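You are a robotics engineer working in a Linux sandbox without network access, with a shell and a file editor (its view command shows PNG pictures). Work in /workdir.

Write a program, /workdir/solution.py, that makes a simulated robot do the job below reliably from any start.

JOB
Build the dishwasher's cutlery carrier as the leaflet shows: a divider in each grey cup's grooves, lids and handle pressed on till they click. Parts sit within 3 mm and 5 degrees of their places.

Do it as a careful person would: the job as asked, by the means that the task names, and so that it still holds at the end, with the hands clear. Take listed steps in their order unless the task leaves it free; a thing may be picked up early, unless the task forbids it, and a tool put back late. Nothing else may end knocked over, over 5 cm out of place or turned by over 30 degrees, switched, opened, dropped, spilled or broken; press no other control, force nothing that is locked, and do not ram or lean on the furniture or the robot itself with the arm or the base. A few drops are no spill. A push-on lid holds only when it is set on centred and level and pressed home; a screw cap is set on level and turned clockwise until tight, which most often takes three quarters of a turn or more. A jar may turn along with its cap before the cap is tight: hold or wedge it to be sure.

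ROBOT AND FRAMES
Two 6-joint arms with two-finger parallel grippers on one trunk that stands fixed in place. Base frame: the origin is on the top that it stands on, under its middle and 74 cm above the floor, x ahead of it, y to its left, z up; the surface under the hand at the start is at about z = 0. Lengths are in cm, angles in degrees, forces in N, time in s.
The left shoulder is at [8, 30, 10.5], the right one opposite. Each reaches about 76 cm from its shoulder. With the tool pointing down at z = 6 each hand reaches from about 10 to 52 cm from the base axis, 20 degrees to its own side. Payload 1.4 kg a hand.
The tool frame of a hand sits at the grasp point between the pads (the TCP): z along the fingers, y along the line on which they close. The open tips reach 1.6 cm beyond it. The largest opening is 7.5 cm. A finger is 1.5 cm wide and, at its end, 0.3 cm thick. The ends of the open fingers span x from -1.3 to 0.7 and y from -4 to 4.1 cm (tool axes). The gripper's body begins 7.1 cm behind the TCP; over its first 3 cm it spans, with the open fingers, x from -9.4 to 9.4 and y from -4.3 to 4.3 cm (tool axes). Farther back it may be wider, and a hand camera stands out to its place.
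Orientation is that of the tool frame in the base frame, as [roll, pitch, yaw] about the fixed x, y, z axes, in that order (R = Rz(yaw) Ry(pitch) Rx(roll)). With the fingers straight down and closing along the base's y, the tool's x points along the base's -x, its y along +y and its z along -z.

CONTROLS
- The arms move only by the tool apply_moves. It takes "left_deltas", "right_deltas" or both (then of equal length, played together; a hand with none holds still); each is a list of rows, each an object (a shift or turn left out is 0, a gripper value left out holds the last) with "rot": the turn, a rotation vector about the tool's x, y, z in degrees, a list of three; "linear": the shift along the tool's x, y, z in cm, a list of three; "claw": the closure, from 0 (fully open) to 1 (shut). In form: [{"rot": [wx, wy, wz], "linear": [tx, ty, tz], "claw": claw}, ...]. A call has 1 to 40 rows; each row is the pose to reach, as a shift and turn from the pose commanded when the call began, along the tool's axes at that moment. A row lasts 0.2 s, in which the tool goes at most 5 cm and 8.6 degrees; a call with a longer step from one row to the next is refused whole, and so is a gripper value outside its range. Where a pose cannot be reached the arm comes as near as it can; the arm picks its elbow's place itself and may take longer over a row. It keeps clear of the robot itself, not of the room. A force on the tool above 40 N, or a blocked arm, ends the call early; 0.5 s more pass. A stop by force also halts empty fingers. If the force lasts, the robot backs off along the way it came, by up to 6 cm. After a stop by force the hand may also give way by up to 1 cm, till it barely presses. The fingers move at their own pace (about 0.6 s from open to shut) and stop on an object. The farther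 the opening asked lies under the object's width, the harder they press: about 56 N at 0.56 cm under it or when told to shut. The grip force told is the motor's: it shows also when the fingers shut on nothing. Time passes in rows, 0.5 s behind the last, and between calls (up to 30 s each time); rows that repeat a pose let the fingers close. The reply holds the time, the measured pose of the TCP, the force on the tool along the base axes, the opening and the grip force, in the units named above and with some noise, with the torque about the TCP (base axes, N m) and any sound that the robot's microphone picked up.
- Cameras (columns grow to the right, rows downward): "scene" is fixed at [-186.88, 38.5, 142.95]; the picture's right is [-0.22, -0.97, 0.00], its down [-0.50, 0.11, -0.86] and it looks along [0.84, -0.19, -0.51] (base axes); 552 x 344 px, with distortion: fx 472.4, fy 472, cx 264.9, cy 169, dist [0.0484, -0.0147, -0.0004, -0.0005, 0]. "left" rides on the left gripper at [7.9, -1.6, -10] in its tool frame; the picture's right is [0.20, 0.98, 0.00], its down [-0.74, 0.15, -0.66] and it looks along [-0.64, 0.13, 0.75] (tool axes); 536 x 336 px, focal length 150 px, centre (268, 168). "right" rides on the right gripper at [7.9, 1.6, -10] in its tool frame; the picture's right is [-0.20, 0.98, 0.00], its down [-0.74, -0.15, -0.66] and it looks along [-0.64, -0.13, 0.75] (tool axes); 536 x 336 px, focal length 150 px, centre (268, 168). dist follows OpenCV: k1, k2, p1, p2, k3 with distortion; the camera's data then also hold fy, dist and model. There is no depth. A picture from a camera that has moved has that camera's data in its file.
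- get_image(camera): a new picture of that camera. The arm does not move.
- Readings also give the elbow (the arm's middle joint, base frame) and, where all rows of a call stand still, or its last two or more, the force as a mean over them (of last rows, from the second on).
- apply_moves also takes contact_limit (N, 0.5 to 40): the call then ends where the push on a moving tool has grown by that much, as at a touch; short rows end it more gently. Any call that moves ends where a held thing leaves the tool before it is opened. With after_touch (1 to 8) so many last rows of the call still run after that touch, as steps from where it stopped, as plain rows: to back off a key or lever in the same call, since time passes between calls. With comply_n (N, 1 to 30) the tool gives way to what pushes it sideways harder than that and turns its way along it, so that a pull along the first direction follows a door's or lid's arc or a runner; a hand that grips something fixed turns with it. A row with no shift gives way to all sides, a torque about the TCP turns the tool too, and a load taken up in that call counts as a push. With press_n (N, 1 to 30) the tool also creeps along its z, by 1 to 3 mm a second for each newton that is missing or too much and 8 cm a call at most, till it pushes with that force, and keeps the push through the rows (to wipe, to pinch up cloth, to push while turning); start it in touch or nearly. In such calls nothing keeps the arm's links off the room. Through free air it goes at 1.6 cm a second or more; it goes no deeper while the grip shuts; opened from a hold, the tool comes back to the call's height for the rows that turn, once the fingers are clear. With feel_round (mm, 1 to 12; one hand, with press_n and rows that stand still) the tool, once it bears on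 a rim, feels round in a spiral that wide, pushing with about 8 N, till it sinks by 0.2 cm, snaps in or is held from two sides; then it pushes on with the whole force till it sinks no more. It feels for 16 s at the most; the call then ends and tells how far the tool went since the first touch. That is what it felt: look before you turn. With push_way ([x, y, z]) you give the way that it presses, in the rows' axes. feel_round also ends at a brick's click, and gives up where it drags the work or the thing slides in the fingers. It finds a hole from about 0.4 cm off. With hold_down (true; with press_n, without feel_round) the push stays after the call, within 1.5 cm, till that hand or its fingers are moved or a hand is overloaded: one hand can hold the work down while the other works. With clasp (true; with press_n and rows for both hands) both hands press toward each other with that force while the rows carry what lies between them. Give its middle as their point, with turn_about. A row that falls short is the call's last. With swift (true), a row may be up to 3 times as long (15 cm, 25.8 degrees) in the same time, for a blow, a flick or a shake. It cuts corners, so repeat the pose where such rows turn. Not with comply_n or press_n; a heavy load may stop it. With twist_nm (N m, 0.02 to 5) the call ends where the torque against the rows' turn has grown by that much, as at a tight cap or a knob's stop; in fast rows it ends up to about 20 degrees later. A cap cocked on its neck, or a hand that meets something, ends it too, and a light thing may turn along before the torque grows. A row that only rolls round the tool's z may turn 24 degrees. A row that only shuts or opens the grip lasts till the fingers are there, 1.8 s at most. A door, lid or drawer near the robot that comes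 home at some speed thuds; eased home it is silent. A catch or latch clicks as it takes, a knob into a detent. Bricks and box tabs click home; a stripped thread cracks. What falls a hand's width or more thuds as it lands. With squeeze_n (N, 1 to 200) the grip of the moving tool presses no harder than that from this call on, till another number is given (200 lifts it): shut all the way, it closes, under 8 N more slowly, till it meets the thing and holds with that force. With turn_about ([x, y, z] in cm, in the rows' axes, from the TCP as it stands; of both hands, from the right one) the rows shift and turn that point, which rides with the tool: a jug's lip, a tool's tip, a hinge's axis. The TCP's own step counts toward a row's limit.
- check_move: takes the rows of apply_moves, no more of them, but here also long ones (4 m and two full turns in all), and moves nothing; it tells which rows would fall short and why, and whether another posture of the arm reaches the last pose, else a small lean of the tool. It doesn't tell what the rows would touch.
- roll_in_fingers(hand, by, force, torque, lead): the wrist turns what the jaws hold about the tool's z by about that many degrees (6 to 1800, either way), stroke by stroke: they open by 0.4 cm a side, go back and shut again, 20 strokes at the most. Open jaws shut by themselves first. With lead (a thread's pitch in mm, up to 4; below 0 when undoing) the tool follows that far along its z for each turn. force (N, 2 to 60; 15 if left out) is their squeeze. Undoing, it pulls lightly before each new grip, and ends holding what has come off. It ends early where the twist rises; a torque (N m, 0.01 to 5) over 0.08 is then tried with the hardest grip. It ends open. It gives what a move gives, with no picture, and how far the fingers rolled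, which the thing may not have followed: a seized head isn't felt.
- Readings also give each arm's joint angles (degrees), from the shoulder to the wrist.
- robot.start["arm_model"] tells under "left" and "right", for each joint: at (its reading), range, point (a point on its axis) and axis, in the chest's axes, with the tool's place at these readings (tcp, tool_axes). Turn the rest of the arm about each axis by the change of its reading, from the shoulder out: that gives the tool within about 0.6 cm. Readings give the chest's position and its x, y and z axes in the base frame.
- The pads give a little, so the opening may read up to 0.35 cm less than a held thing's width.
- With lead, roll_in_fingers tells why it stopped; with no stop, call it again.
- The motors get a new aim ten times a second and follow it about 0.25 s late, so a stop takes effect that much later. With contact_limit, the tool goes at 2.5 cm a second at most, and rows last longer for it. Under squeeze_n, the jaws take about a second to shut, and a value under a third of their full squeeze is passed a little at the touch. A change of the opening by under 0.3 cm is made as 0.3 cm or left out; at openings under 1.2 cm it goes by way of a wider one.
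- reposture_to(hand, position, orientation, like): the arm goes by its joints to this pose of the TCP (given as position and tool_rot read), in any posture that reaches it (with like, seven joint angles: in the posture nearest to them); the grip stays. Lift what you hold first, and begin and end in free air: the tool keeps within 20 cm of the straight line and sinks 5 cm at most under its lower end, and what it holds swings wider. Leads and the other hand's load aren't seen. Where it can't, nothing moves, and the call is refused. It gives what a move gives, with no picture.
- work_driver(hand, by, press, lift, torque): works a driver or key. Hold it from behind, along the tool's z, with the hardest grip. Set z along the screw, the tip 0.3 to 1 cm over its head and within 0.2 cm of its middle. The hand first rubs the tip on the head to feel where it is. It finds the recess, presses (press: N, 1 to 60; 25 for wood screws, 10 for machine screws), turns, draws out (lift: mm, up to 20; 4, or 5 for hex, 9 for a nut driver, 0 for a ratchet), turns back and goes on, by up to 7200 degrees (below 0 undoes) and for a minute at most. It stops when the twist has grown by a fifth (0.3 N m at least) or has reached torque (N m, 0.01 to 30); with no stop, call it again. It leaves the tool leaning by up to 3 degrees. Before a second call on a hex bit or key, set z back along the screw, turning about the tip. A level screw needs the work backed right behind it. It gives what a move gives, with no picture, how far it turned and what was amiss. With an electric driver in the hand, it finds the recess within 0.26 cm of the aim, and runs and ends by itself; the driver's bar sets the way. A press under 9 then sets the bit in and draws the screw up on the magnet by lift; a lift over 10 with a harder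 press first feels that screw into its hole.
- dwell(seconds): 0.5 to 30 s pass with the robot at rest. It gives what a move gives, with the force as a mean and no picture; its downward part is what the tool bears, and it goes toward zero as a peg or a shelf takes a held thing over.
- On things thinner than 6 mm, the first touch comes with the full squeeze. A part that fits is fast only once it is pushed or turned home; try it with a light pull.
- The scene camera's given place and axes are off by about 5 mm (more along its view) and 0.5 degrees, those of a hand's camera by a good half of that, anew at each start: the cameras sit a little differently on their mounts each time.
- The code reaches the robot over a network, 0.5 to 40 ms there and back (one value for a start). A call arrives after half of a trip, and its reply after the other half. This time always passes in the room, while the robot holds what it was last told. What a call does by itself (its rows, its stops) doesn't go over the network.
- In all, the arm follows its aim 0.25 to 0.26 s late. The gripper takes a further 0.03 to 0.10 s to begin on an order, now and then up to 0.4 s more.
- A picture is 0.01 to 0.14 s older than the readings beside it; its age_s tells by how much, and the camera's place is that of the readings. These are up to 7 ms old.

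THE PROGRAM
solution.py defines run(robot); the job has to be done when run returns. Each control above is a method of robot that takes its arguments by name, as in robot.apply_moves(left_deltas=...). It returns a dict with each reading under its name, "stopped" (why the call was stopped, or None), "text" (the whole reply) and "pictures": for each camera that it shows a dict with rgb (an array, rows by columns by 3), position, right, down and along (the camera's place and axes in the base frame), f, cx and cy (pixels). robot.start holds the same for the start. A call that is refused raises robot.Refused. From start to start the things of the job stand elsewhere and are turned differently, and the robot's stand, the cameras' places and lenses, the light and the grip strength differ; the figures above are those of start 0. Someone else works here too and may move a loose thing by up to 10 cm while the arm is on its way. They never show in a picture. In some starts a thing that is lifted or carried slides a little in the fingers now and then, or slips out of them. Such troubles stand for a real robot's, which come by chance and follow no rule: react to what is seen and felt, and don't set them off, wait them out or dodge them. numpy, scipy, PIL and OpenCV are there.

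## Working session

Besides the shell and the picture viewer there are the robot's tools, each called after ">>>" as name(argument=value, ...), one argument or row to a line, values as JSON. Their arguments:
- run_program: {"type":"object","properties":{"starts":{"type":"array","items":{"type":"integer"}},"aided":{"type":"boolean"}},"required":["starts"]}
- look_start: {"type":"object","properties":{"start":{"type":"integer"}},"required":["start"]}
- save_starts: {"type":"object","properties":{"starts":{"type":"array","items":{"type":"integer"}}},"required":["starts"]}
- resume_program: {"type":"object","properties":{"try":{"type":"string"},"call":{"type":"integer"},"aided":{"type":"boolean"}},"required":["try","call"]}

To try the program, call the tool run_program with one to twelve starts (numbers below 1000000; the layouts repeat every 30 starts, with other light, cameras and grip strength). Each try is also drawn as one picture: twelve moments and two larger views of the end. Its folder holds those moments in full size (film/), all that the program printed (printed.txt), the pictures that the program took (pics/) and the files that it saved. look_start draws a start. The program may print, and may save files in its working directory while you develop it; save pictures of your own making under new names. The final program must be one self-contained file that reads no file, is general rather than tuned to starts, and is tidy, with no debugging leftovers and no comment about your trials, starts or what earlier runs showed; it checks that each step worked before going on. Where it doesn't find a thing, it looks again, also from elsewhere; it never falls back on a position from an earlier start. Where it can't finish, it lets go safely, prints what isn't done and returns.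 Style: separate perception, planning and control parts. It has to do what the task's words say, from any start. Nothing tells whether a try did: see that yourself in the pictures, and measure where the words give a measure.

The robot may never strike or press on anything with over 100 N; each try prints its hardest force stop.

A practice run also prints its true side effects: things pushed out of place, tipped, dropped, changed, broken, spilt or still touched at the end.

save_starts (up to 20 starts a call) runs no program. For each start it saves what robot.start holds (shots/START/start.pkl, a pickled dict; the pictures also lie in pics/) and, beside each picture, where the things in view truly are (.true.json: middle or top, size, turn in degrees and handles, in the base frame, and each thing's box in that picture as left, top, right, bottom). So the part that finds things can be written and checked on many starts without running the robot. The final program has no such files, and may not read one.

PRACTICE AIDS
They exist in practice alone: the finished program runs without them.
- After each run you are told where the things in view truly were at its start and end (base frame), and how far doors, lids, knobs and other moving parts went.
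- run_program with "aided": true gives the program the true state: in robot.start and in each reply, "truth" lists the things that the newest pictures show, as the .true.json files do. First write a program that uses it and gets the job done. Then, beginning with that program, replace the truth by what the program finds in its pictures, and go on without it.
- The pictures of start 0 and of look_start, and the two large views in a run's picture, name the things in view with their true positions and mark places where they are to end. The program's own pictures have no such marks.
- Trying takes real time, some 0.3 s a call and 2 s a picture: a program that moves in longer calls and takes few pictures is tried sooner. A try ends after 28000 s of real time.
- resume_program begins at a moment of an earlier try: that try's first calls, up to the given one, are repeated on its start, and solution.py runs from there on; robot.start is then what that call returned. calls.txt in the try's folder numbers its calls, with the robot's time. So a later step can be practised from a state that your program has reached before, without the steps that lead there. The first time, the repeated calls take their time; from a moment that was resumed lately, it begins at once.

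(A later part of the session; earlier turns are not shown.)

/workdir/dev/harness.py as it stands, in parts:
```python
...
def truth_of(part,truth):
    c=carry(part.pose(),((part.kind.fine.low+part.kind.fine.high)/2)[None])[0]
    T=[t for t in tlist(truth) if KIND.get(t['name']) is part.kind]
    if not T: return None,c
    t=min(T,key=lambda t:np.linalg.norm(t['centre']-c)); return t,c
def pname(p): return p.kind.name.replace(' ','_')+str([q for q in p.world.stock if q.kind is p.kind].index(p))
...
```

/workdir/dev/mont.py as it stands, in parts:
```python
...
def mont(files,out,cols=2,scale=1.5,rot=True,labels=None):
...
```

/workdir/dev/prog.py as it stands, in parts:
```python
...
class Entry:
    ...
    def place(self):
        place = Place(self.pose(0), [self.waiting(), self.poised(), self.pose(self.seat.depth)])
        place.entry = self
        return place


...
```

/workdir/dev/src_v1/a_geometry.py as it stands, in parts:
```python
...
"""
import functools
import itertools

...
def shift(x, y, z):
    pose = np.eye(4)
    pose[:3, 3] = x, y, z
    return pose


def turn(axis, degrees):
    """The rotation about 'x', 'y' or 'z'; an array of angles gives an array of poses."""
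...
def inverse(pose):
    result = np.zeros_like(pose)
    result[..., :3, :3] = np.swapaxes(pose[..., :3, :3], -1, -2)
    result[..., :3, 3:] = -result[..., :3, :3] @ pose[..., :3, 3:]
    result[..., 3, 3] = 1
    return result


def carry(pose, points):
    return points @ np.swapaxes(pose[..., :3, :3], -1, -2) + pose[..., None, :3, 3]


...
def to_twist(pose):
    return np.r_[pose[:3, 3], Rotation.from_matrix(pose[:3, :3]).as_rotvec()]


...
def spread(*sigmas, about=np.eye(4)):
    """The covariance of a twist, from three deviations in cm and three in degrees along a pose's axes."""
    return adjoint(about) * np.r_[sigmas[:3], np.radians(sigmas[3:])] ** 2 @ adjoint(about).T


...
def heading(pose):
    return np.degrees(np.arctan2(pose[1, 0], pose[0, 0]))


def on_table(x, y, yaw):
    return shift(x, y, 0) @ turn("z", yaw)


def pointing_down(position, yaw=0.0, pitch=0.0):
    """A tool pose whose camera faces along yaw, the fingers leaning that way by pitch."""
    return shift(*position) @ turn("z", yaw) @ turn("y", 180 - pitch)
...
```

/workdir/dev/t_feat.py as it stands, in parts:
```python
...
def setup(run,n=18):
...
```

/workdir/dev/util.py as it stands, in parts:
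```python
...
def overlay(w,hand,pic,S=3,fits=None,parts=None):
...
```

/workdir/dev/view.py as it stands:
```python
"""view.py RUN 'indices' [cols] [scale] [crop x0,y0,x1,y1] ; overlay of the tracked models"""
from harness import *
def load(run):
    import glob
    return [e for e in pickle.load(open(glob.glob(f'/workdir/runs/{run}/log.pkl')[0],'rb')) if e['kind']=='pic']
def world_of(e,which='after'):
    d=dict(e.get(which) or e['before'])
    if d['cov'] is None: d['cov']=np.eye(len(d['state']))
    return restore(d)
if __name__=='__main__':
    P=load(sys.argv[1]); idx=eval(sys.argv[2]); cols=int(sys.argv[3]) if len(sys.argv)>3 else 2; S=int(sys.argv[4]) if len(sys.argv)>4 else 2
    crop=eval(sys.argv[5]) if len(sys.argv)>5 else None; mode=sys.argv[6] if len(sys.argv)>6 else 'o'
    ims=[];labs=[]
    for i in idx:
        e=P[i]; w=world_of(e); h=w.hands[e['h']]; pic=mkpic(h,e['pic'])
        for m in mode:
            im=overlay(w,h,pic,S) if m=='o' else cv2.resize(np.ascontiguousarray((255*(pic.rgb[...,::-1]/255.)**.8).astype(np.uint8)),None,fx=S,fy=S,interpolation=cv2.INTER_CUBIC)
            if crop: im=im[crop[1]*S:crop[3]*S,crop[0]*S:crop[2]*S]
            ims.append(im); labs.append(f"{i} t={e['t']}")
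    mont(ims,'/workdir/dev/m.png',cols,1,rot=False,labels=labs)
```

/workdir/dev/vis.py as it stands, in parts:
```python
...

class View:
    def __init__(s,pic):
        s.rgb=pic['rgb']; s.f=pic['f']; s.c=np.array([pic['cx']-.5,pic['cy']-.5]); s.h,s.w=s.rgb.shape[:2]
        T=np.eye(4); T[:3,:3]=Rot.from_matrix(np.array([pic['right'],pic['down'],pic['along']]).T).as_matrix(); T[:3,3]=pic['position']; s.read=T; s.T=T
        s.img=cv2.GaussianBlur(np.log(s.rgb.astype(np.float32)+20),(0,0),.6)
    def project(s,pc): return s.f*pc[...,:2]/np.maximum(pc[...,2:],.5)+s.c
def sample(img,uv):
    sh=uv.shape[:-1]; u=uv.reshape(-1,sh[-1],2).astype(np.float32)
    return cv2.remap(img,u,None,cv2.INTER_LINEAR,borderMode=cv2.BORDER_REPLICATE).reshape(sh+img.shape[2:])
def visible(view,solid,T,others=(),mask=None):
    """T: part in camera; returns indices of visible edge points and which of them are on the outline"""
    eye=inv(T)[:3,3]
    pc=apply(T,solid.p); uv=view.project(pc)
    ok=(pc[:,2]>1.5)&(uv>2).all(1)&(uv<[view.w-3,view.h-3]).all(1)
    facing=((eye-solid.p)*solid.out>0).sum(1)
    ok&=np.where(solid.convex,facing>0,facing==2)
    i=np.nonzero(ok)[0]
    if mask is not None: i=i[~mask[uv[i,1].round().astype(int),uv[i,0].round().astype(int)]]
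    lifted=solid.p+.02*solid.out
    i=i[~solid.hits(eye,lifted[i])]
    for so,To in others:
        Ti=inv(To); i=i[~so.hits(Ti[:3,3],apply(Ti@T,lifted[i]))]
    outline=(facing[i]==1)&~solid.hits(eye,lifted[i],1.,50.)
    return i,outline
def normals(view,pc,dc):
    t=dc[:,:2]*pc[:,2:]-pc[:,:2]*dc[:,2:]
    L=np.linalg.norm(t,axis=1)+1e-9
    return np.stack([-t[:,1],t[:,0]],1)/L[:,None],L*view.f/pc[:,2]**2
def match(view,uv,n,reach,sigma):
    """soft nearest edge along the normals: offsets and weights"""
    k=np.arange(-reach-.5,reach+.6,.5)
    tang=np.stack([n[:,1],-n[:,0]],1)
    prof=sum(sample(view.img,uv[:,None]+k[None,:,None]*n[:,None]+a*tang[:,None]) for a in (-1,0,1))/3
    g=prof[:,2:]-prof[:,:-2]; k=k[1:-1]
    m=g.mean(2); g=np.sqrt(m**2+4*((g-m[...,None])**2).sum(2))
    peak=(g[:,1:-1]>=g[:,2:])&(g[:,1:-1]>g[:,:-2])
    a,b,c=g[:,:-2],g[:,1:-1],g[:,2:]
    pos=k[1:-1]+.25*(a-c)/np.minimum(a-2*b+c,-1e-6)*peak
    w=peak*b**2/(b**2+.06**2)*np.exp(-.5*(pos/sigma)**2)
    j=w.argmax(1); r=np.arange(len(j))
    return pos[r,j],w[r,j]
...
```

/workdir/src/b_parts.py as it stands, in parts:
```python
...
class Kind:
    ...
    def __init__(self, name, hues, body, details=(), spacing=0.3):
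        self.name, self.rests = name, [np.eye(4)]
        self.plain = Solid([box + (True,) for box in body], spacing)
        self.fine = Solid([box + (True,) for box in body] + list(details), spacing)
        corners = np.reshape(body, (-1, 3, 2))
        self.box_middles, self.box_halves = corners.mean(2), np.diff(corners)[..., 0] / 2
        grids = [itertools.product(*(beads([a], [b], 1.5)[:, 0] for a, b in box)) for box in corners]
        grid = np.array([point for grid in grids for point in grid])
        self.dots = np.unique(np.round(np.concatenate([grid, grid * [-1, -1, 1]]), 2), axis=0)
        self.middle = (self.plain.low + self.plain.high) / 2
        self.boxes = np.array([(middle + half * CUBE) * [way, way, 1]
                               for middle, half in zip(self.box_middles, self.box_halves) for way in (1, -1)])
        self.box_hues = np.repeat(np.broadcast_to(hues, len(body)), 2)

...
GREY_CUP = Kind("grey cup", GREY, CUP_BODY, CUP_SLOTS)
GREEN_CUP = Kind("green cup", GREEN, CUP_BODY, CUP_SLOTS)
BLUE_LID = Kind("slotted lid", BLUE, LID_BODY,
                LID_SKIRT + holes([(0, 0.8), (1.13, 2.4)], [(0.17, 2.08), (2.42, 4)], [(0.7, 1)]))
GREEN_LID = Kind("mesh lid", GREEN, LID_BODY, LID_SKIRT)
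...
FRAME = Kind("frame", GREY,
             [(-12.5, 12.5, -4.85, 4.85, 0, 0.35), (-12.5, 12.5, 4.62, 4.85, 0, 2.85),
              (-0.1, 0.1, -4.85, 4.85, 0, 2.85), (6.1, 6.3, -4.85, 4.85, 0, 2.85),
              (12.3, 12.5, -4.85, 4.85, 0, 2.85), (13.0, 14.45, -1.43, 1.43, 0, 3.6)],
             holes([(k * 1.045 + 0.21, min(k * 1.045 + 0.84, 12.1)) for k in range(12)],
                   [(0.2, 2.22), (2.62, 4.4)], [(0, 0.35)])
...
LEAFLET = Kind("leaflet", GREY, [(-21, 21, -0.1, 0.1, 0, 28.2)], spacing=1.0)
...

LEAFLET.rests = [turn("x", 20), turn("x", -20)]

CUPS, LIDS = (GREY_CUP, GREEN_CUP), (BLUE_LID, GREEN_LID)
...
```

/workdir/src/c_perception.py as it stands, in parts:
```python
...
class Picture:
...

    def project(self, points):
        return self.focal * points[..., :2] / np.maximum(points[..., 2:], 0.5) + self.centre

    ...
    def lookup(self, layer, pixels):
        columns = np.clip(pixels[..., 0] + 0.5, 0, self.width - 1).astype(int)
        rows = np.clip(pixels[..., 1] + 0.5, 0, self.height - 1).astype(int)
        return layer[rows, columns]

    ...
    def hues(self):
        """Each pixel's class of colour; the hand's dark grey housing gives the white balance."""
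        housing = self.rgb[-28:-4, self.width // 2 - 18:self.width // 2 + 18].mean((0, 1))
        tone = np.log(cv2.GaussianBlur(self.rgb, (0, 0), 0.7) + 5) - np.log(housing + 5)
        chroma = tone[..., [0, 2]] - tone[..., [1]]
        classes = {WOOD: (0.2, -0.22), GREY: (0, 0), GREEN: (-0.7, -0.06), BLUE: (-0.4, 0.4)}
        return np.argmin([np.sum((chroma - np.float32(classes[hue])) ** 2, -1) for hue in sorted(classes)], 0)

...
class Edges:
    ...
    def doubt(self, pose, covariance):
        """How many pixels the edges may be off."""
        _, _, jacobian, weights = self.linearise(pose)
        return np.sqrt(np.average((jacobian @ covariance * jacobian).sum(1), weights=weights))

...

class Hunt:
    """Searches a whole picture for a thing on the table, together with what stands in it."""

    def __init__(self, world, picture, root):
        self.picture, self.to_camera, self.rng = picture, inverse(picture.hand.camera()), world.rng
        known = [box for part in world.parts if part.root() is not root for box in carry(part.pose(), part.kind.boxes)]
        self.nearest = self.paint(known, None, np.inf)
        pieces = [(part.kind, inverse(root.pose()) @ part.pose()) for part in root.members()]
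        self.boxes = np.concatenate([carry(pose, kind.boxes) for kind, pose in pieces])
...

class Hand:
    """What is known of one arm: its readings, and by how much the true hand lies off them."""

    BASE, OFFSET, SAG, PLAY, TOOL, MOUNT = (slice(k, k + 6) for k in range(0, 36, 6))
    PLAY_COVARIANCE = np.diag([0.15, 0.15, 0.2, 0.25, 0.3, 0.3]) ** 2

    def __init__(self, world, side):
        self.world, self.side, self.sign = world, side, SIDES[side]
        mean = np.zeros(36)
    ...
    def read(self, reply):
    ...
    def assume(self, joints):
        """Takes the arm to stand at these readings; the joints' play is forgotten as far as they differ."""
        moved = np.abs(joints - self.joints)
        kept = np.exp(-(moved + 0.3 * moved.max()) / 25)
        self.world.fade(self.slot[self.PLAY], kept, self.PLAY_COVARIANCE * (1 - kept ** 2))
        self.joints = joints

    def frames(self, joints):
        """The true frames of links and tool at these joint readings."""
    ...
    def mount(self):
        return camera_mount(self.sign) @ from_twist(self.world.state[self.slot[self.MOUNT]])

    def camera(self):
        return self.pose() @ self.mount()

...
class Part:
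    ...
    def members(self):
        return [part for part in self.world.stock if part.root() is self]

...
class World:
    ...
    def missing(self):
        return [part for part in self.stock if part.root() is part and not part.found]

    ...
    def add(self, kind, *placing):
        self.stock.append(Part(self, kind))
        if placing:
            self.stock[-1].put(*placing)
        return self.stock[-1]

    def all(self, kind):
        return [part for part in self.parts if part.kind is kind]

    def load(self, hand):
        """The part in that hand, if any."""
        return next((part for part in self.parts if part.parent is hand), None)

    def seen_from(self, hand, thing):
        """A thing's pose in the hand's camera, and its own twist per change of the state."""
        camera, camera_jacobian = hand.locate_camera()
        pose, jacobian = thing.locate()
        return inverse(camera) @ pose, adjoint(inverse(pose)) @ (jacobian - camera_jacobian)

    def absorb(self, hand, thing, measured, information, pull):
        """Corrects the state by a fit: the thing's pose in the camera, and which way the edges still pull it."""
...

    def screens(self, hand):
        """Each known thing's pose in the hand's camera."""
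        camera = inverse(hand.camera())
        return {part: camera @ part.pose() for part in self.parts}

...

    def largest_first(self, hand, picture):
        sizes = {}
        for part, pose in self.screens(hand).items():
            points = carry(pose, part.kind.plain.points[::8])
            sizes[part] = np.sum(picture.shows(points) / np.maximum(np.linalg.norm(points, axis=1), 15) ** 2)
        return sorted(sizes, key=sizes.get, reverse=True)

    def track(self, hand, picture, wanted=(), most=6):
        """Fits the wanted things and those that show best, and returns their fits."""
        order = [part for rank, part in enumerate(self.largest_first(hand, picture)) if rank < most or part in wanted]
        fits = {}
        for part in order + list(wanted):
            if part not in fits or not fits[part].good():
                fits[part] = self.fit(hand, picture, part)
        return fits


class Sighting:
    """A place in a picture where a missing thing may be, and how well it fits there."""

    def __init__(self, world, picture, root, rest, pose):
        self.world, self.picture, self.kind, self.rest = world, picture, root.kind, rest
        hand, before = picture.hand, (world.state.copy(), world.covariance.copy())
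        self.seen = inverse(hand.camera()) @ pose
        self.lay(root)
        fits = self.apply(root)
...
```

View /workdir/dev/m.png

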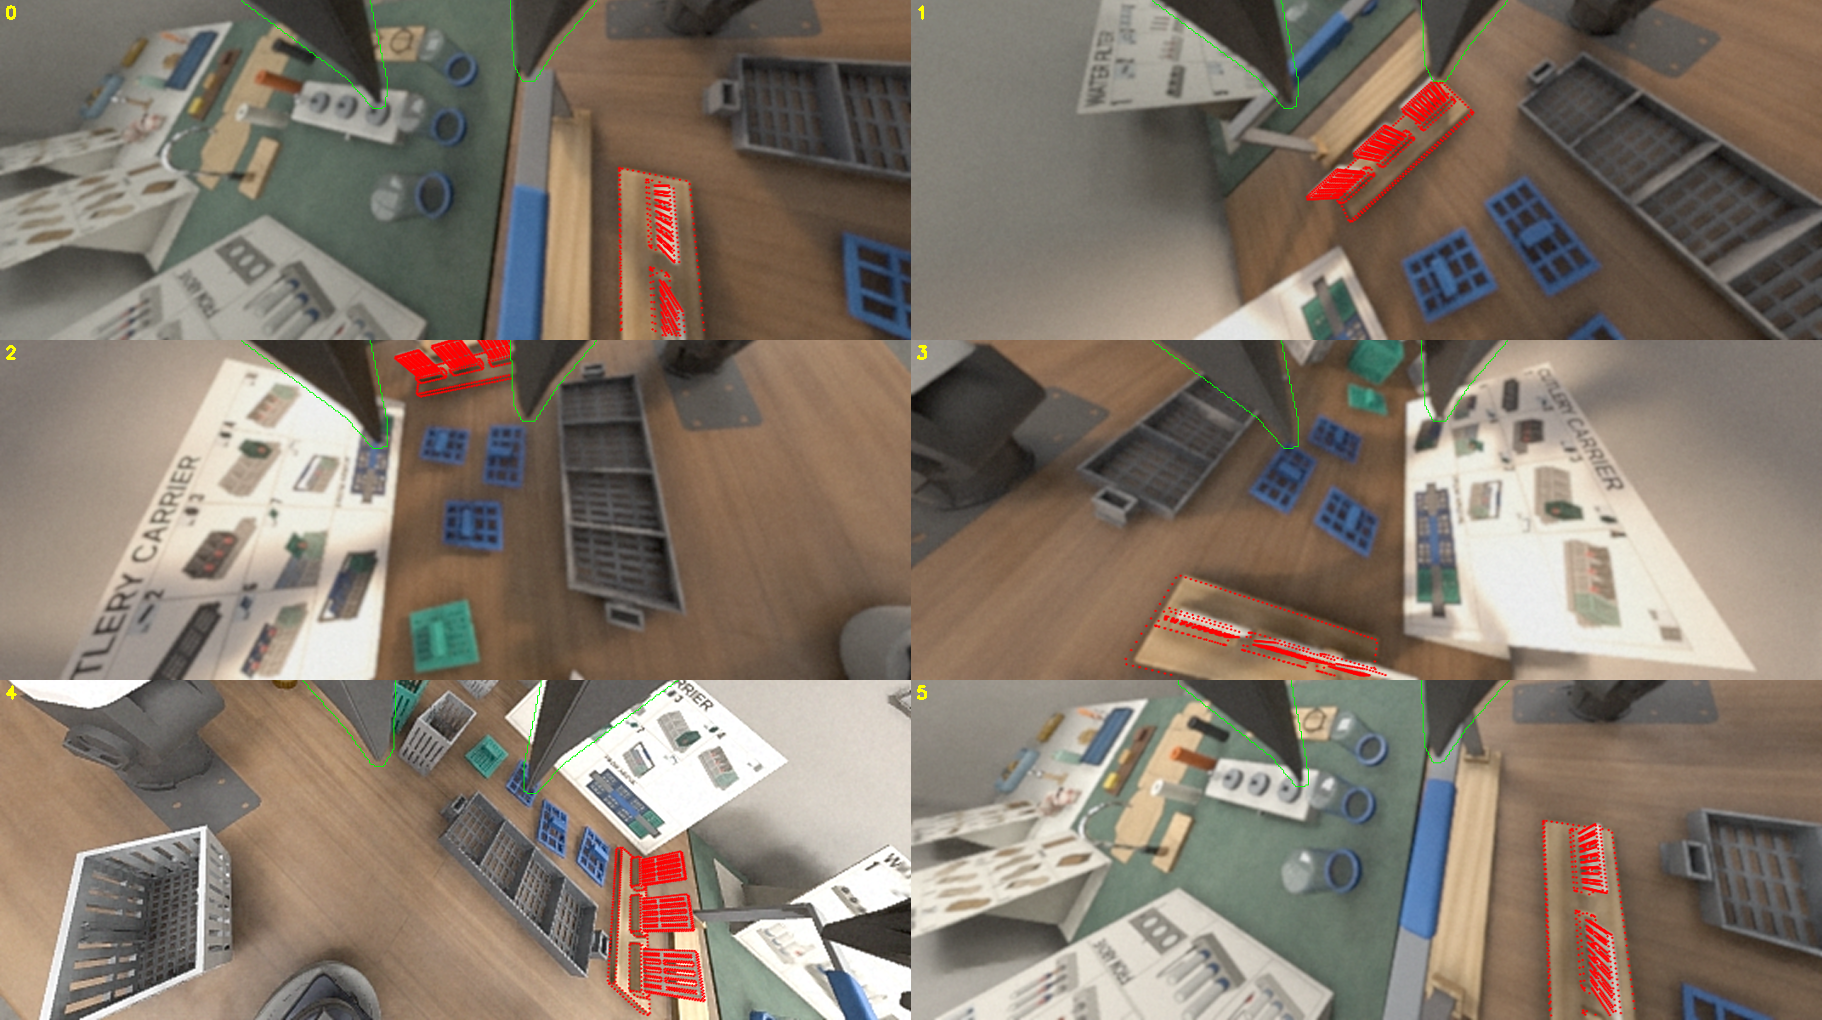

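```bash
cd /workdir && python3 - <<'E'
s=open('src/c_perception.py').read()
a=s.index('class Hunt:'); b=s.index('class Hand:')
s=s[:a]+s[b:]
a=s.index('class Sighting:')
s=s[:a]
s=s.replace('''    def screens(self, hand):''','''    @contextlib.contextmanager
    def as_in(self, picture):
        """Takes the arm to stand, for a while, as it did when it took an earlier picture."""
        now = picture.hand.joints
        picture.hand.assume(picture.joints)
        yield picture.hand
        picture.hand.assume(now)

    def screens(self, hand):''')
open('src/c_perception.py','w').write(s)
s=open('src/a_geometry.py').read()
s=s.replace("import functools\n","import contextlib\nimport functools\n")
s=s.replace('''def on_table(x, y, yaw):
    return shift(x, y, 0) @ turn("z", yaw)
''','''def on_table(x, y, yaw):
    """A level pose at the table's height; arrays of the three give an array of poses."""
    pose = turn("z", yaw)
    pose[..., 0, 3], pose[..., 1, 3] = x, y
    return pose
''')
open('src/a_geometry.py','w').write(s)
open('src/d_search.py','w').write('''class View:
    """A picture, where its camera stood, and what the known things hide in it."""

    def __init__(self, world, picture):
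        self.picture = picture
        self.to_camera = inverse(picture.hand.frames(picture.joints)[-1] @ picture.hand.mount())
        self.nearest = self.paint([box for part in world.parts for box in carry(part.pose(), part.kind.boxes)])

    def paint(self, boxes, values=None):
        """A layer that holds, for each pixel, the value (or else the distance) of the nearest box there."""
        layer = np.full(self.picture.blind.shape, np.inf, np.float32)
        boxes = carry(self.to_camera, np.reshape(boxes, (-1, 8, 3)))
        distances = np.linalg.norm(boxes, axis=2).min(1)
        for k in np.argsort(-distances):
            if boxes[k, :, 2].min() > 0.5:
                hull = cv2.convexHull(np.int32(self.picture.project(boxes[k]) + 0.5))
                cv2.fillConvexPoly(layer, hull, float((distances if values is None else values)[k]))
        return layer

    def seen(self, poses, points):
        """Pixels of a thing's points at each pose, and how much each counts: nothing if hidden, less if far."""
        points = carry(np.float32(self.to_camera @ poses), np.float32(points))
        pixels, distances = self.picture.project(points), np.linalg.norm(points, axis=-1)
        free = self.picture.shows(points) & (distances < self.picture.lookup(self.nearest, pixels))
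        return pixels, free * np.minimum(45 / distances, 1) ** 2


class Hunt:
    """Searches pictures for a thing on the table, together with what stands in it."""

    def __init__(self, world, pictures, root):
        self.views, self.rng = [View(world, picture) for picture in pictures], world.rng
        pieces = [(part.kind, inverse(root.pose()) @ part.pose()) for part in root.members()]
        self.boxes = np.concatenate([carry(pose, kind.boxes) for kind, pose in pieces])
        self.hues = np.concatenate([kind.box_hues for kind, _ in pieces])
        self.probes = np.concatenate([0.6 * self.boxes[:, k] + 0.4 * self.boxes.mean(1) for k in (0, 3, 5, 6)])
        rows = np.concatenate([np.dstack([carry(pose, solid.points), carry(pose, solid.points + 0.2 * solid.along),
                                          solid.outward @ pose[:3, :3].T])[solid.convex]
                               for solid, pose in [(kind.plain, pose) for kind, pose in pieces]])
        self.edges = np.float32(np.moveaxis(rows[self.rng.permutation(len(rows))[:150]], 2, 0))
        self.enough = 0.6 * np.sqrt(len(pictures))

    def colouring(self, poses):
        """The share of the thing that has the right hue in the pictures, at each pose."""
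        right = total = 0
        for view in self.views:
            pixels, weights = view.seen(poses, self.probes)
            right += np.mean(weights * (view.picture.lookup(view.picture.hues, pixels) == np.tile(self.hues, 4)), 1)
            total += weights.mean(1)
        return right / np.maximum(total, self.enough)

    def merit(self, poses):
        """How well the thing's edges and hues match the pictures, at each pose."""
        (points, ahead, outward), matched, total = self.edges, 0, 0
        for view in self.views:
            eyes = np.float32(inverse(view.to_camera @ poses)[:, None, :3, 3])
            facing = ((eyes - points) * outward > 0.05).any(2)
            pixels, weights = view.seen(poses, points)
            weights *= facing / (facing.sum(1, keepdims=True) + 1)
            run = view.picture.project(carry(np.float32(view.to_camera @ poses), ahead)) - pixels
            direction = np.round(np.arctan2(run[..., 1:], run[..., :1]) * 8 / np.pi).astype(int) % 8
            match = np.take_along_axis(view.picture.lookup(view.picture.directions, pixels), direction, 2)[..., 0]
            matched, total = matched + (match * weights).sum(1), total + weights.sum(1)
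        return matched / np.maximum(total, self.enough) + 0.4 * self.colouring(poses)

    def places(self, rest, count):
        """The likeliest distinct poses of the thing resting in one way, with their merits."""
        def poses(rows):
            return on_table(*rows.T) @ rest

        period = 180 if rest[2, 2] > 0.999 else 360
        cells = np.mgrid[-14:64:1.5, -78:50:1.5, 0:1].reshape(3, -1).T
        cells = cells[self.colouring(poses(cells)) > 0.25]
        rows = (cells[:, None] + np.outer(np.arange(0, period, 15), [0, 0, 1])).reshape(-1, 3)
        colouring = self.colouring(poses(rows))
        rows = rows[np.argsort(-colouring)[:min(3000, np.sum(colouring > 0.5))]]
        for kept, apart, jitter in ((30, 1.5, 1.0), (10, 2.0, 0.5), (count, 2.5, 0)):
            if not len(rows):
                return []
            merits, best = self.merit(poses(rows)), []
            while len(best) < kept and merits.max() > 0:
                best.append((merits.max(), rows[merits.argmax()]))
                away = rows - best[-1][1]
                away[:, 2] = ((away[:, 2] + period / 2) % period - period / 2) / 12
                merits[np.linalg.norm(away, axis=1) < apart] = 0
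            steps = self.rng.normal(0, jitter, (30, 3)) * [0.6, 0.6, 5] * (np.arange(30) > 0)[:, None]
            rows = np.reshape([row + steps for _, row in best], (-1, 3))
        return [(merit, poses(row[None])[0]) for merit, row in best]

    def quality(self, pose, fits):
        """Rates a fitted pose by its edges, the telling hue inside its outline and other hues just outside it."""
        boxes, hue, counts = carry(pose, self.boxes), self.hues.max(), np.zeros(4)
        for view in self.views:
            body = np.uint8(view.paint(boxes, self.hues) == hue)
            free, right = view.picture.blind == 0, view.picture.hues == hue
            inside = free & (body > 0) & (view.paint(boxes) < view.nearest)
            wide, narrow = (cv2.dilate(body, np.ones((k, k))) for k in (9, 3))
            ring = free & (wide > narrow) & np.isinf(view.nearest)
            counts += right[inside].sum(), inside.sum(), np.sum(~right[ring]), ring.sum()
        inside, outside = counts[::2] / (counts[1::2] + 10)
        sizes = np.array([fit.size for fit in fits])
        score = sizes @ [fit.score for fit in fits] / (sizes.sum() + 5)
        self.detail = score, self.merit(pose[None])[0], inside, outside
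        return score * self.merit(pose[None])[0] * min(inside / 0.8, 1) * (0.3 + 0.7 * outside)


class Sighting:
    """A place in one picture where a thing may be, though the camera's own place is still in doubt."""

    def __init__(self, world, hunt, root, pose):
        view, = hunt.views
        self.world, self.picture, self.kind, self.seen = world, view.picture, root.kind, view.to_camera @ pose
        with world.on_trial(root), world.as_in(self.picture) as hand:
            self.lay(root)
            fit = self.apply(root)
            self.seen = world.seen_from(hand, root)[0]
            self.quality = hunt.quality(inverse(view.to_camera) @ self.seen, [fit])

    def lay(self, root):
        pose = self.picture.hand.camera() @ self.seen
        root.lay(on_table(*pose[:2, 3], heading(pose)), 10)

    def apply(self, root):
        """Takes the thing to lie in this line of sight and fits it there."""
        sightline = shift(*self.kind.middle)
        sightline[:3, :3] = Rotation.align_vectors(inverse(self.seen)[:3, 3] - self.kind.middle, [0, 0, 1])[0].as_matrix()
        information = np.linalg.inv(spread(0.5, 0.5, 4, 4, 4, 4, about=sightline))
        self.world.absorb(self.picture.hand, root, self.seen, information, np.zeros(6))
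        return self.world.fit(self.picture.hand, self.picture, root)

    def shows(self, root):
        """Whether this is a known thing seen again; if so, the sighting takes over which way round it is."""
        pose, jacobian = self.world.seen_from(self.picture.hand, root)
        covariance = jacobian @ self.world.covariance @ jacobian.T + spread(0.4, 0.4, 0.4, 2, 2, 2)
        for seen in self.seen @ turn("z", [0, 180]):
            miss = to_twist(inverse(pose) @ seen)
            if miss @ np.linalg.solve(covariance, miss) < 20:
                self.seen = seen
                return True
        return False


def taken(world, kind, pose):
    """Whether a thing at this pose would stand in one that is already known."""
    return any(np.mean(np.all(np.abs(carry(inverse(part.pose()) @ pose, kind.dots) - part.kind.middle)
                              < part.kind.plain.high - part.kind.middle, 1)) > 0.1 for part in world.parts)


def calibrate(world, pictures):
    """Finds the green and blue things picture by picture, the clearest first, which ties the cameras together."""
    roots = {root.kind: root for root in world.missing() if root.kind in (GREEN_CUP, *LIDS)}
    sightings = []
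    for picture, root in itertools.product(pictures, roots.values()):
        hunt = Hunt(world, [picture], root)
        sightings += [Sighting(world, hunt, root, pose) for merit, pose in hunt.places(np.eye(4), 3) if merit > 0.7]
    for sighting in sorted(sightings, key=lambda sighting: -sighting.quality):
        if sighting.quality < 0.45:
            break
        with world.as_in(sighting.picture) as hand:
            root = next(filter(sighting.shows, world.all(sighting.kind)), None)
            spare = [part for part in world.missing() if part.kind is sighting.kind]
            if root is None and spare and not taken(world, sighting.kind, hand.camera() @ sighting.seen):
                root = spare[0]
                sighting.lay(root)
            if root:
                sighting.apply(root)


def fit_in_all(world, pictures, root, pose):
    """Takes a thing to lie about there and fits it and what stands in it in each picture, the nearest first."""
    root.lay(pose, 0.5)
    fits = []
    for picture in sorted(pictures, key=lambda picture: -View(world, picture).picture.size_of(root)):
        with world.as_in(picture) as hand:
            fits += [world.fit(hand, picture, part) for part in world.largest_first(hand, picture) if part.root() is root]
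    return fits


def find(world, pictures, root):
    """Searches the pictures together for a missing thing and, if it shows, tracks it from then on."""
    hunt = Hunt(world, pictures, root)
    places = [place for rest in root.kind.rests for place in hunt.places(rest, 3) if not taken(world, root.kind, place[1])]
    rated = []
    for merit, pose in sorted(places, key=lambda place: -place[0])[:3]:
        with world.on_trial(root):
            fits = fit_in_all(world, pictures, root, pose)
            rated.append((hunt.quality(root.pose(), fits), root.pose(), hunt.detail))
    quality, pose, _ = max(rated, key=lambda entry: entry[0], default=(0, None, 0))
    world.log = rated
    if quality > root.kind.least_quality:
        fit_in_all(world, pictures, root, pose)
    return root.found


''')
s=open('src/d_search.py').read()
s=s.replace('''    for picture in sorted(pictures, key=lambda picture: -View(world, picture).picture.size_of(root)):
        with world.as_in(picture) as hand:
''','''    for picture in sorted(pictures, key=lambda picture: -picture.size_of(root.kind, picture.to_camera() @ pose))[:6]:
        with world.as_in(picture) as hand:
''').replace("inverse(picture.hand.frames(picture.joints)[-1] @ picture.hand.mount())","picture.to_camera()")
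open('src/d_search.py','w').write(s)
s=open('src/c_perception.py').read()
s=s.replace('''    def project(self, points):''','''    def to_camera(self):
        return inverse(self.hand.frames(self.joints)[-1] @ self.hand.mount())

    def size_of(self, kind, pose):
        """How large a thing at this pose in the camera shows."""
        points = carry(pose, kind.plain.points[::8])
        return np.sum(self.shows(points) / np.maximum(np.linalg.norm(points, axis=1), 15) ** 2)

    def project(self, points):''')
a=s.index('    def largest_first'); b=s.index('    def track(')
s=s[:a]+'''    def largest_first(self, hand, picture):
        screens = self.screens(hand)
        return sorted(screens, key=lambda part: -picture.size_of(part.kind, screens[part]))

'''+s[b:]
s=s.replace('''    def screens(self, hand):''','''    @contextlib.contextmanager
    def on_trial(self, missing):
        """Undoes what is learnt while a missing thing is tried at some place."""
        before = self.state.copy(), self.covariance.copy()
        yield
        (self.state, self.covariance), missing.found = before, False

    def screens(self, hand):''')
open('src/c_perception.py','w').write(s)
s=open('src/b_parts.py').read()
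s=s.replace("self.name, self.rests = name, [np.eye(4)]","self.name, self.rests, self.least_quality = name, [np.eye(4)], 0.25")
s=s.replace('''LEAFLET.rests = [turn("x", 20), turn("x", -20)]''','''LEAFLET.rests, LEAFLET.least_quality = [turn("x", 20)], 0.12''')
open('src/b_parts.py','w').write(s)
E
python3 dev/build.py && cd dev && cat > t_find.py <<'E'
from t_feat import *
V=len(sys.argv)>2
def errs(w,T,lim=(.4,2.5)):
    r=''; E=[(p,*truth_of(p,T)) for p in w.parts]; m=np.median([(c-t['centre'])[:2] for p,t,c in E if t],0)
    for p,t,c in E:
        if t:
            d=np.linalg.norm((c-t['centre'])[:2]-m); a=((heading(p.pose())-t['yaw']+90)%180-90)
            if d>lim[0]+.4 or abs(a)>lim[1] or p.kind is LEAFLET: r+=f' {pname(p)} {(c-t["centre"])[:2]-m} {a:.0f}'
    return f'gauge {m}'+r
if __name__=='__main__':
  for run in sys.argv[1].split(','):
    b,w,pics,T=setup(run); pics=pics[:8]+pics[9:17]; t0=time.time()
    calibrate(w,pics); t1=time.time(); a=f'{len(w.parts)} '
    if V:
        for k in (GREY_CUP,BLUE_LID,GREEN_LID,GREEN_CUP,FRAME): w.add(k)
    for root in w.missing():
        t2=time.time(); ok=find(w,pics,root)
        a+=f' {pname(root)}:'+','.join('%d'%(r[0]*100) for r in w.log)
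        if V: print('   ',pname(root),ok,'%.0fs'%(time.time()-t2),[('%.2f'%r[0],np.round(r[2],2).tolist(),r[1][:2,3].round().tolist()) for r in w.log[:2]])
    t2=time.time(); sc=[]
    for p in pics:
        with w.as_in(p) as h: sc.append(np.median([f.score for f in w.track(h,p).values() if f.size>25] or [0]))
    print(run,'%.0f+%.0fs'%(t1-t0,t2-t1),a); print('    scores',''.join('%d'%(x*10) for x in sc),errs(w,T),'MISSING',[pname(p) for p in w.missing()],flush=True)
E
(python3 t_find.py 011_start2 v > o1.txt 2>&1 & python3 t_find.py 011_start3 v >o2.txt 2>&1; wait); cat o1.txt o2.txt
```

```text
    frame0 True 11s [('0.47', [0.59, 0.89, 0.98, 0.85], [24.0, -11.0]), ('0.42', [0.56, 0.85, 0.97, 0.85], [24.0, -12.0])]
    grey_cup0 True 6s [('0.66', [0.73, 0.95, 0.99, 0.95], [30.0, 12.0]), ('0.47', [0.64, 0.93, 0.98, 0.71], [55.0, 17.0])]
    grey_cup1 True 6s [('0.47', [0.64, 0.92, 0.98, 0.73], [54.0, 17.0]), ('0.45', [0.68, 0.89, 0.97, 0.64], [-2.0, 15.0])]
    grey_cup2 True 6s [('0.44', [0.68, 0.87, 0.97, 0.64], [-2.0, 15.0]), ('0.13', [0.33, 0.67, 0.97, 0.43], [58.0, 2.0])]
    divider_stand0 True 11s [('0.39', [0.59, 0.78, 0.83, 0.79], [34.0, -32.0]), ('0.19', [0.45, 0.6, 0.75, 0.63], [41.0, -32.0])]
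    handle_stand0 True 9s [('0.48', [0.66, 0.85, 0.8, 0.79], [29.0, -44.0]), ('0.46', [0.66, 0.82, 0.79, 0.79], [28.0, -44.0])]
    leaflet0 True 5s [('0.25', [0.62, 0.76, 0.97, 0.32], [52.0, -16.0]), ('0.13', [0.54, 0.76, 0.97, 0.04], [56.0, -16.0])]
    grey_cup3 False 6s [('0.06', [0.22, 0.67, 0.98, 0.2], [58.0, 49.0]), ('0.09', [0.26, 0.66, 0.96, 0.34], [54.0, 50.0])]
    slotted_lid3 False 1s [('0.09', [0.39, 0.52, 0.38, 0.99], [25.0, -63.0]), ('0.05', [0.33, 0.49, 0.3, 0.87], [32.0, -61.0])]
    mesh_lid1 False 0s []
    green_cup1 False 0s []
    frame1 False 10s [('0.07', [0.26, 0.57, 0.89, 0.22], [26.0, -64.0]), ('0.05', [0.25, 0.56, 0.99, 0.11], [51.0, -61.0])]
011_start2 8+73s 5  frame0:46,42,15 grey_cup0:66,47,44 grey_cup1:47,44,22 grey_cup2:44,13,12 divider_stand0:39,18,11 handle_stand0:47,45,34 leaflet0:24,13,19 grey_cup3:6,9,6 slotted_lid3:9,5,6 mesh_lid1: green_cup1: frame1:6,5,6
    scores 8877777655555555 gauge [-0.9  0.6] green_cup0 [-0.48 -0.23] 6 MISSING ['grey_cup3', 'slotted_lid3', 'mesh_lid1', 'green_cup1', 'frame1']
    frame0 True 12s [('0.40', [0.49, 0.9, 0.98, 0.87], [19.0, -15.0]), ('0.35', [0.47, 0.85, 0.96, 0.82], [18.0, -16.0])]
    grey_cup0 True 6s [('0.62', [0.68, 0.97, 0.96, 0.91], [23.0, 9.0]), ('0.55', [0.71, 0.94, 0.96, 0.74], [56.0, 23.0])]
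    grey_cup1 True 6s [('0.55', [0.71, 0.94, 0.96, 0.74], [56.0, 23.0]), ('0.49', [0.68, 0.92, 0.98, 0.69], [7.0, 14.0])]
    grey_cup2 True 6s [('0.50', [0.69, 0.93, 0.98, 0.69], [7.0, 14.0]), ('0.07', [0.3, 0.66, 0.97, 0.05], [59.0, -2.0])]
    divider_stand0 False 10s [('0.24', [0.58, 0.67, 0.62, 0.68], [38.0, -35.0]), ('0.18', [0.48, 0.6, 0.62, 0.71], [46.0, -35.0])]
    handle_stand0 True 8s [('0.47', [0.67, 0.82, 0.78, 0.82], [36.0, -44.0]), ('0.30', [0.56, 0.65, 0.78, 0.77], [37.0, -44.0])]
    leaflet0 True 5s [('0.23', [0.63, 0.74, 0.96, 0.26], [55.0, -10.0]), ('0.24', [0.62, 0.65, 0.96, 0.42], [52.0, -10.0])]
    grey_cup3 False 6s [('0.07', [0.24, 0.66, 0.91, 0.22], [60.0, 49.0]), ('0.09', [0.26, 0.64, 0.95, 0.35], [56.0, 50.0])]
    slotted_lid3 False 1s [('0.09', [0.32, 0.53, 0.4, 0.97], [26.0, -62.0]), ('0.10', [0.38, 0.52, 0.43, 0.97], [25.0, -62.0])]
    mesh_lid1 False 0s []
    green_cup1 False 0s []
    frame1 False 9s [('0.08', [0.28, 0.64, 0.87, 0.24], [25.0, -64.0]), ('0.07', [0.33, 0.6, 0.99, 0.07], [51.0, -65.0])]
011_start3 7+71s 5  frame0:40,34,13 grey_cup0:61,54,49 grey_cup1:55,48,24 grey_cup2:50,6,7 divider_stand0:23,17,13 handle_stand0:46,29,26 leaflet0:22,24,15 grey_cup3:7,9,8 slotted_lid3:8,10,7 mesh_lid1: green_cup1: frame1:8,6,6
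    scores 6787787755545545 gauge [0.31 0.04] MISSING ['divider_stand0', 'grey_cup3', 'slotted_lid3', 'mesh_lid1', 'green_cup1', 'frame1']
```

```bash
cd /workdir/dev && python3 - <<'E'
from t_feat import *
import glob
for run in sorted(glob.glob('/workdir/runs/01[01]*'))+sorted(glob.glob('/workdir/runs/009*')):
    run=run.split('/')[-1]; P=load(run); txt=run
    for side in ('left','right'):
        v=[]
        for e in [e for e in P if e['h']==side][:6]:
            t=cv2.GaussianBlur(np.log(e['pic']['rgb'].astype(np.float32)+20),(0,0),.6).mean(2); t2=cv2.GaussianBlur(t,(0,0),2)
            g=lambda t:np.hypot(cv2.Sobel(t,-1,1,0,scale=1/8),cv2.Sobel(t,-1,0,1,scale=1/8))
            a,b=g(t),g(t2); m=b>np.percentile(b,97)
            v.append((np.percentile(a,50),np.percentile(a,97),np.percentile(a[m],90)/np.percentile(b[m],90)))
        txt+=' %s %s'%(side[0],np.median(v,0)*[100,100,1])
    print(txt)
ims=[]
for run,idx in (('011_start2',[2,6]),('011_start3',[3,10])):
    b,w,pics,T=setup(run); pics=pics[:8]+pics[9:17]; calibrate(w,pics)
    L=next(r for r in w.missing() if r.kind is LEAFLET); find(w,pics,L); pose=L.pose()
    L.put(None,pose,spread(1,2,.3,5,.1,3))
    for _ in range(2):
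      for p in sorted(pics,key=lambda p:-p.size_of(LEAFLET,p.to_camera()@pose))[:8]:
        with w.as_in(p) as h: f=w.fit(h,p,L); print('%.2f'%f.score,end=' ')
    print(L.pose()[:3,3],np.degrees(np.arccos(L.pose()[2,2])))
    for i in idx:
        with w.as_in(pics[i]) as h: ims.append(overlay(w,h,pics[i],2)[:480])
mont(ims,'m.png',2,.85,rot=True)
E
```

```text
010_start11 l [ 1.13 27.89  2.11] r [ 1.12 27.43  2.34]
010_start2 l [ 1.92 34.05  2.37] r [ 1.35 22.59  1.9 ]
010_start23 l [ 1.68 21.51  1.86] r [ 1.63 28.63  2.31]
010_start5 l [ 1.26 31.02  2.25] r [ 1.44 27.55  2.37]
011_start1 l [ 1.24 26.48  2.3 ] r [ 1.48 22.39  1.91]
011_start12 l [ 1.26 25.    2.35] r [ 1.83 31.11  2.51]
011_start17 l [ 1.1  25.85  2.42] r [ 1.3  28.93  2.3 ]
011_start2 l [ 1.55 26.31  2.42] r [ 1.39 20.7   1.87]
011_start22 l [ 1.45 23.06  2.2 ] r [ 1.29 33.07  2.57]
011_start27 l [ 1.13 24.53  2.22] r [ 1.88 31.98  2.43]
011_start3 l [ 1.59 29.88  2.54] r [ 1.58 19.83  1.78]
011_start9 l [ 1.12 20.91  2.05] r [ 1.5  30.81  2.34]
009_start0 l [ 1.67 25.78  1.92] r [ 1.35 32.86  2.62]
009_start14 l [ 1.46 35.6   2.33] r [ 1.12 30.51  2.32]
009_start18 l [ 1.74 23.9   1.83] r [ 1.42 22.72  1.94]
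009_start4 l [ 1.06 24.07  2.17] r [ 1.15 26.44  2.19]
0.49 0.65 0.73 0.73 0.80 0.84 0.87 0.63 0.84 0.73 0.92 0.79 0.83 0.86 0.86 0.70 [ 51.26 -14.95   0.87] 36.897519393841684
0.65 0.73 0.71 0.89 0.85 0.74 0.80 0.53 0.67 0.72 0.73 0.88 0.87 0.75 0.80 0.86 [49.11 -9.35  2.02] 29.476591689878205
```

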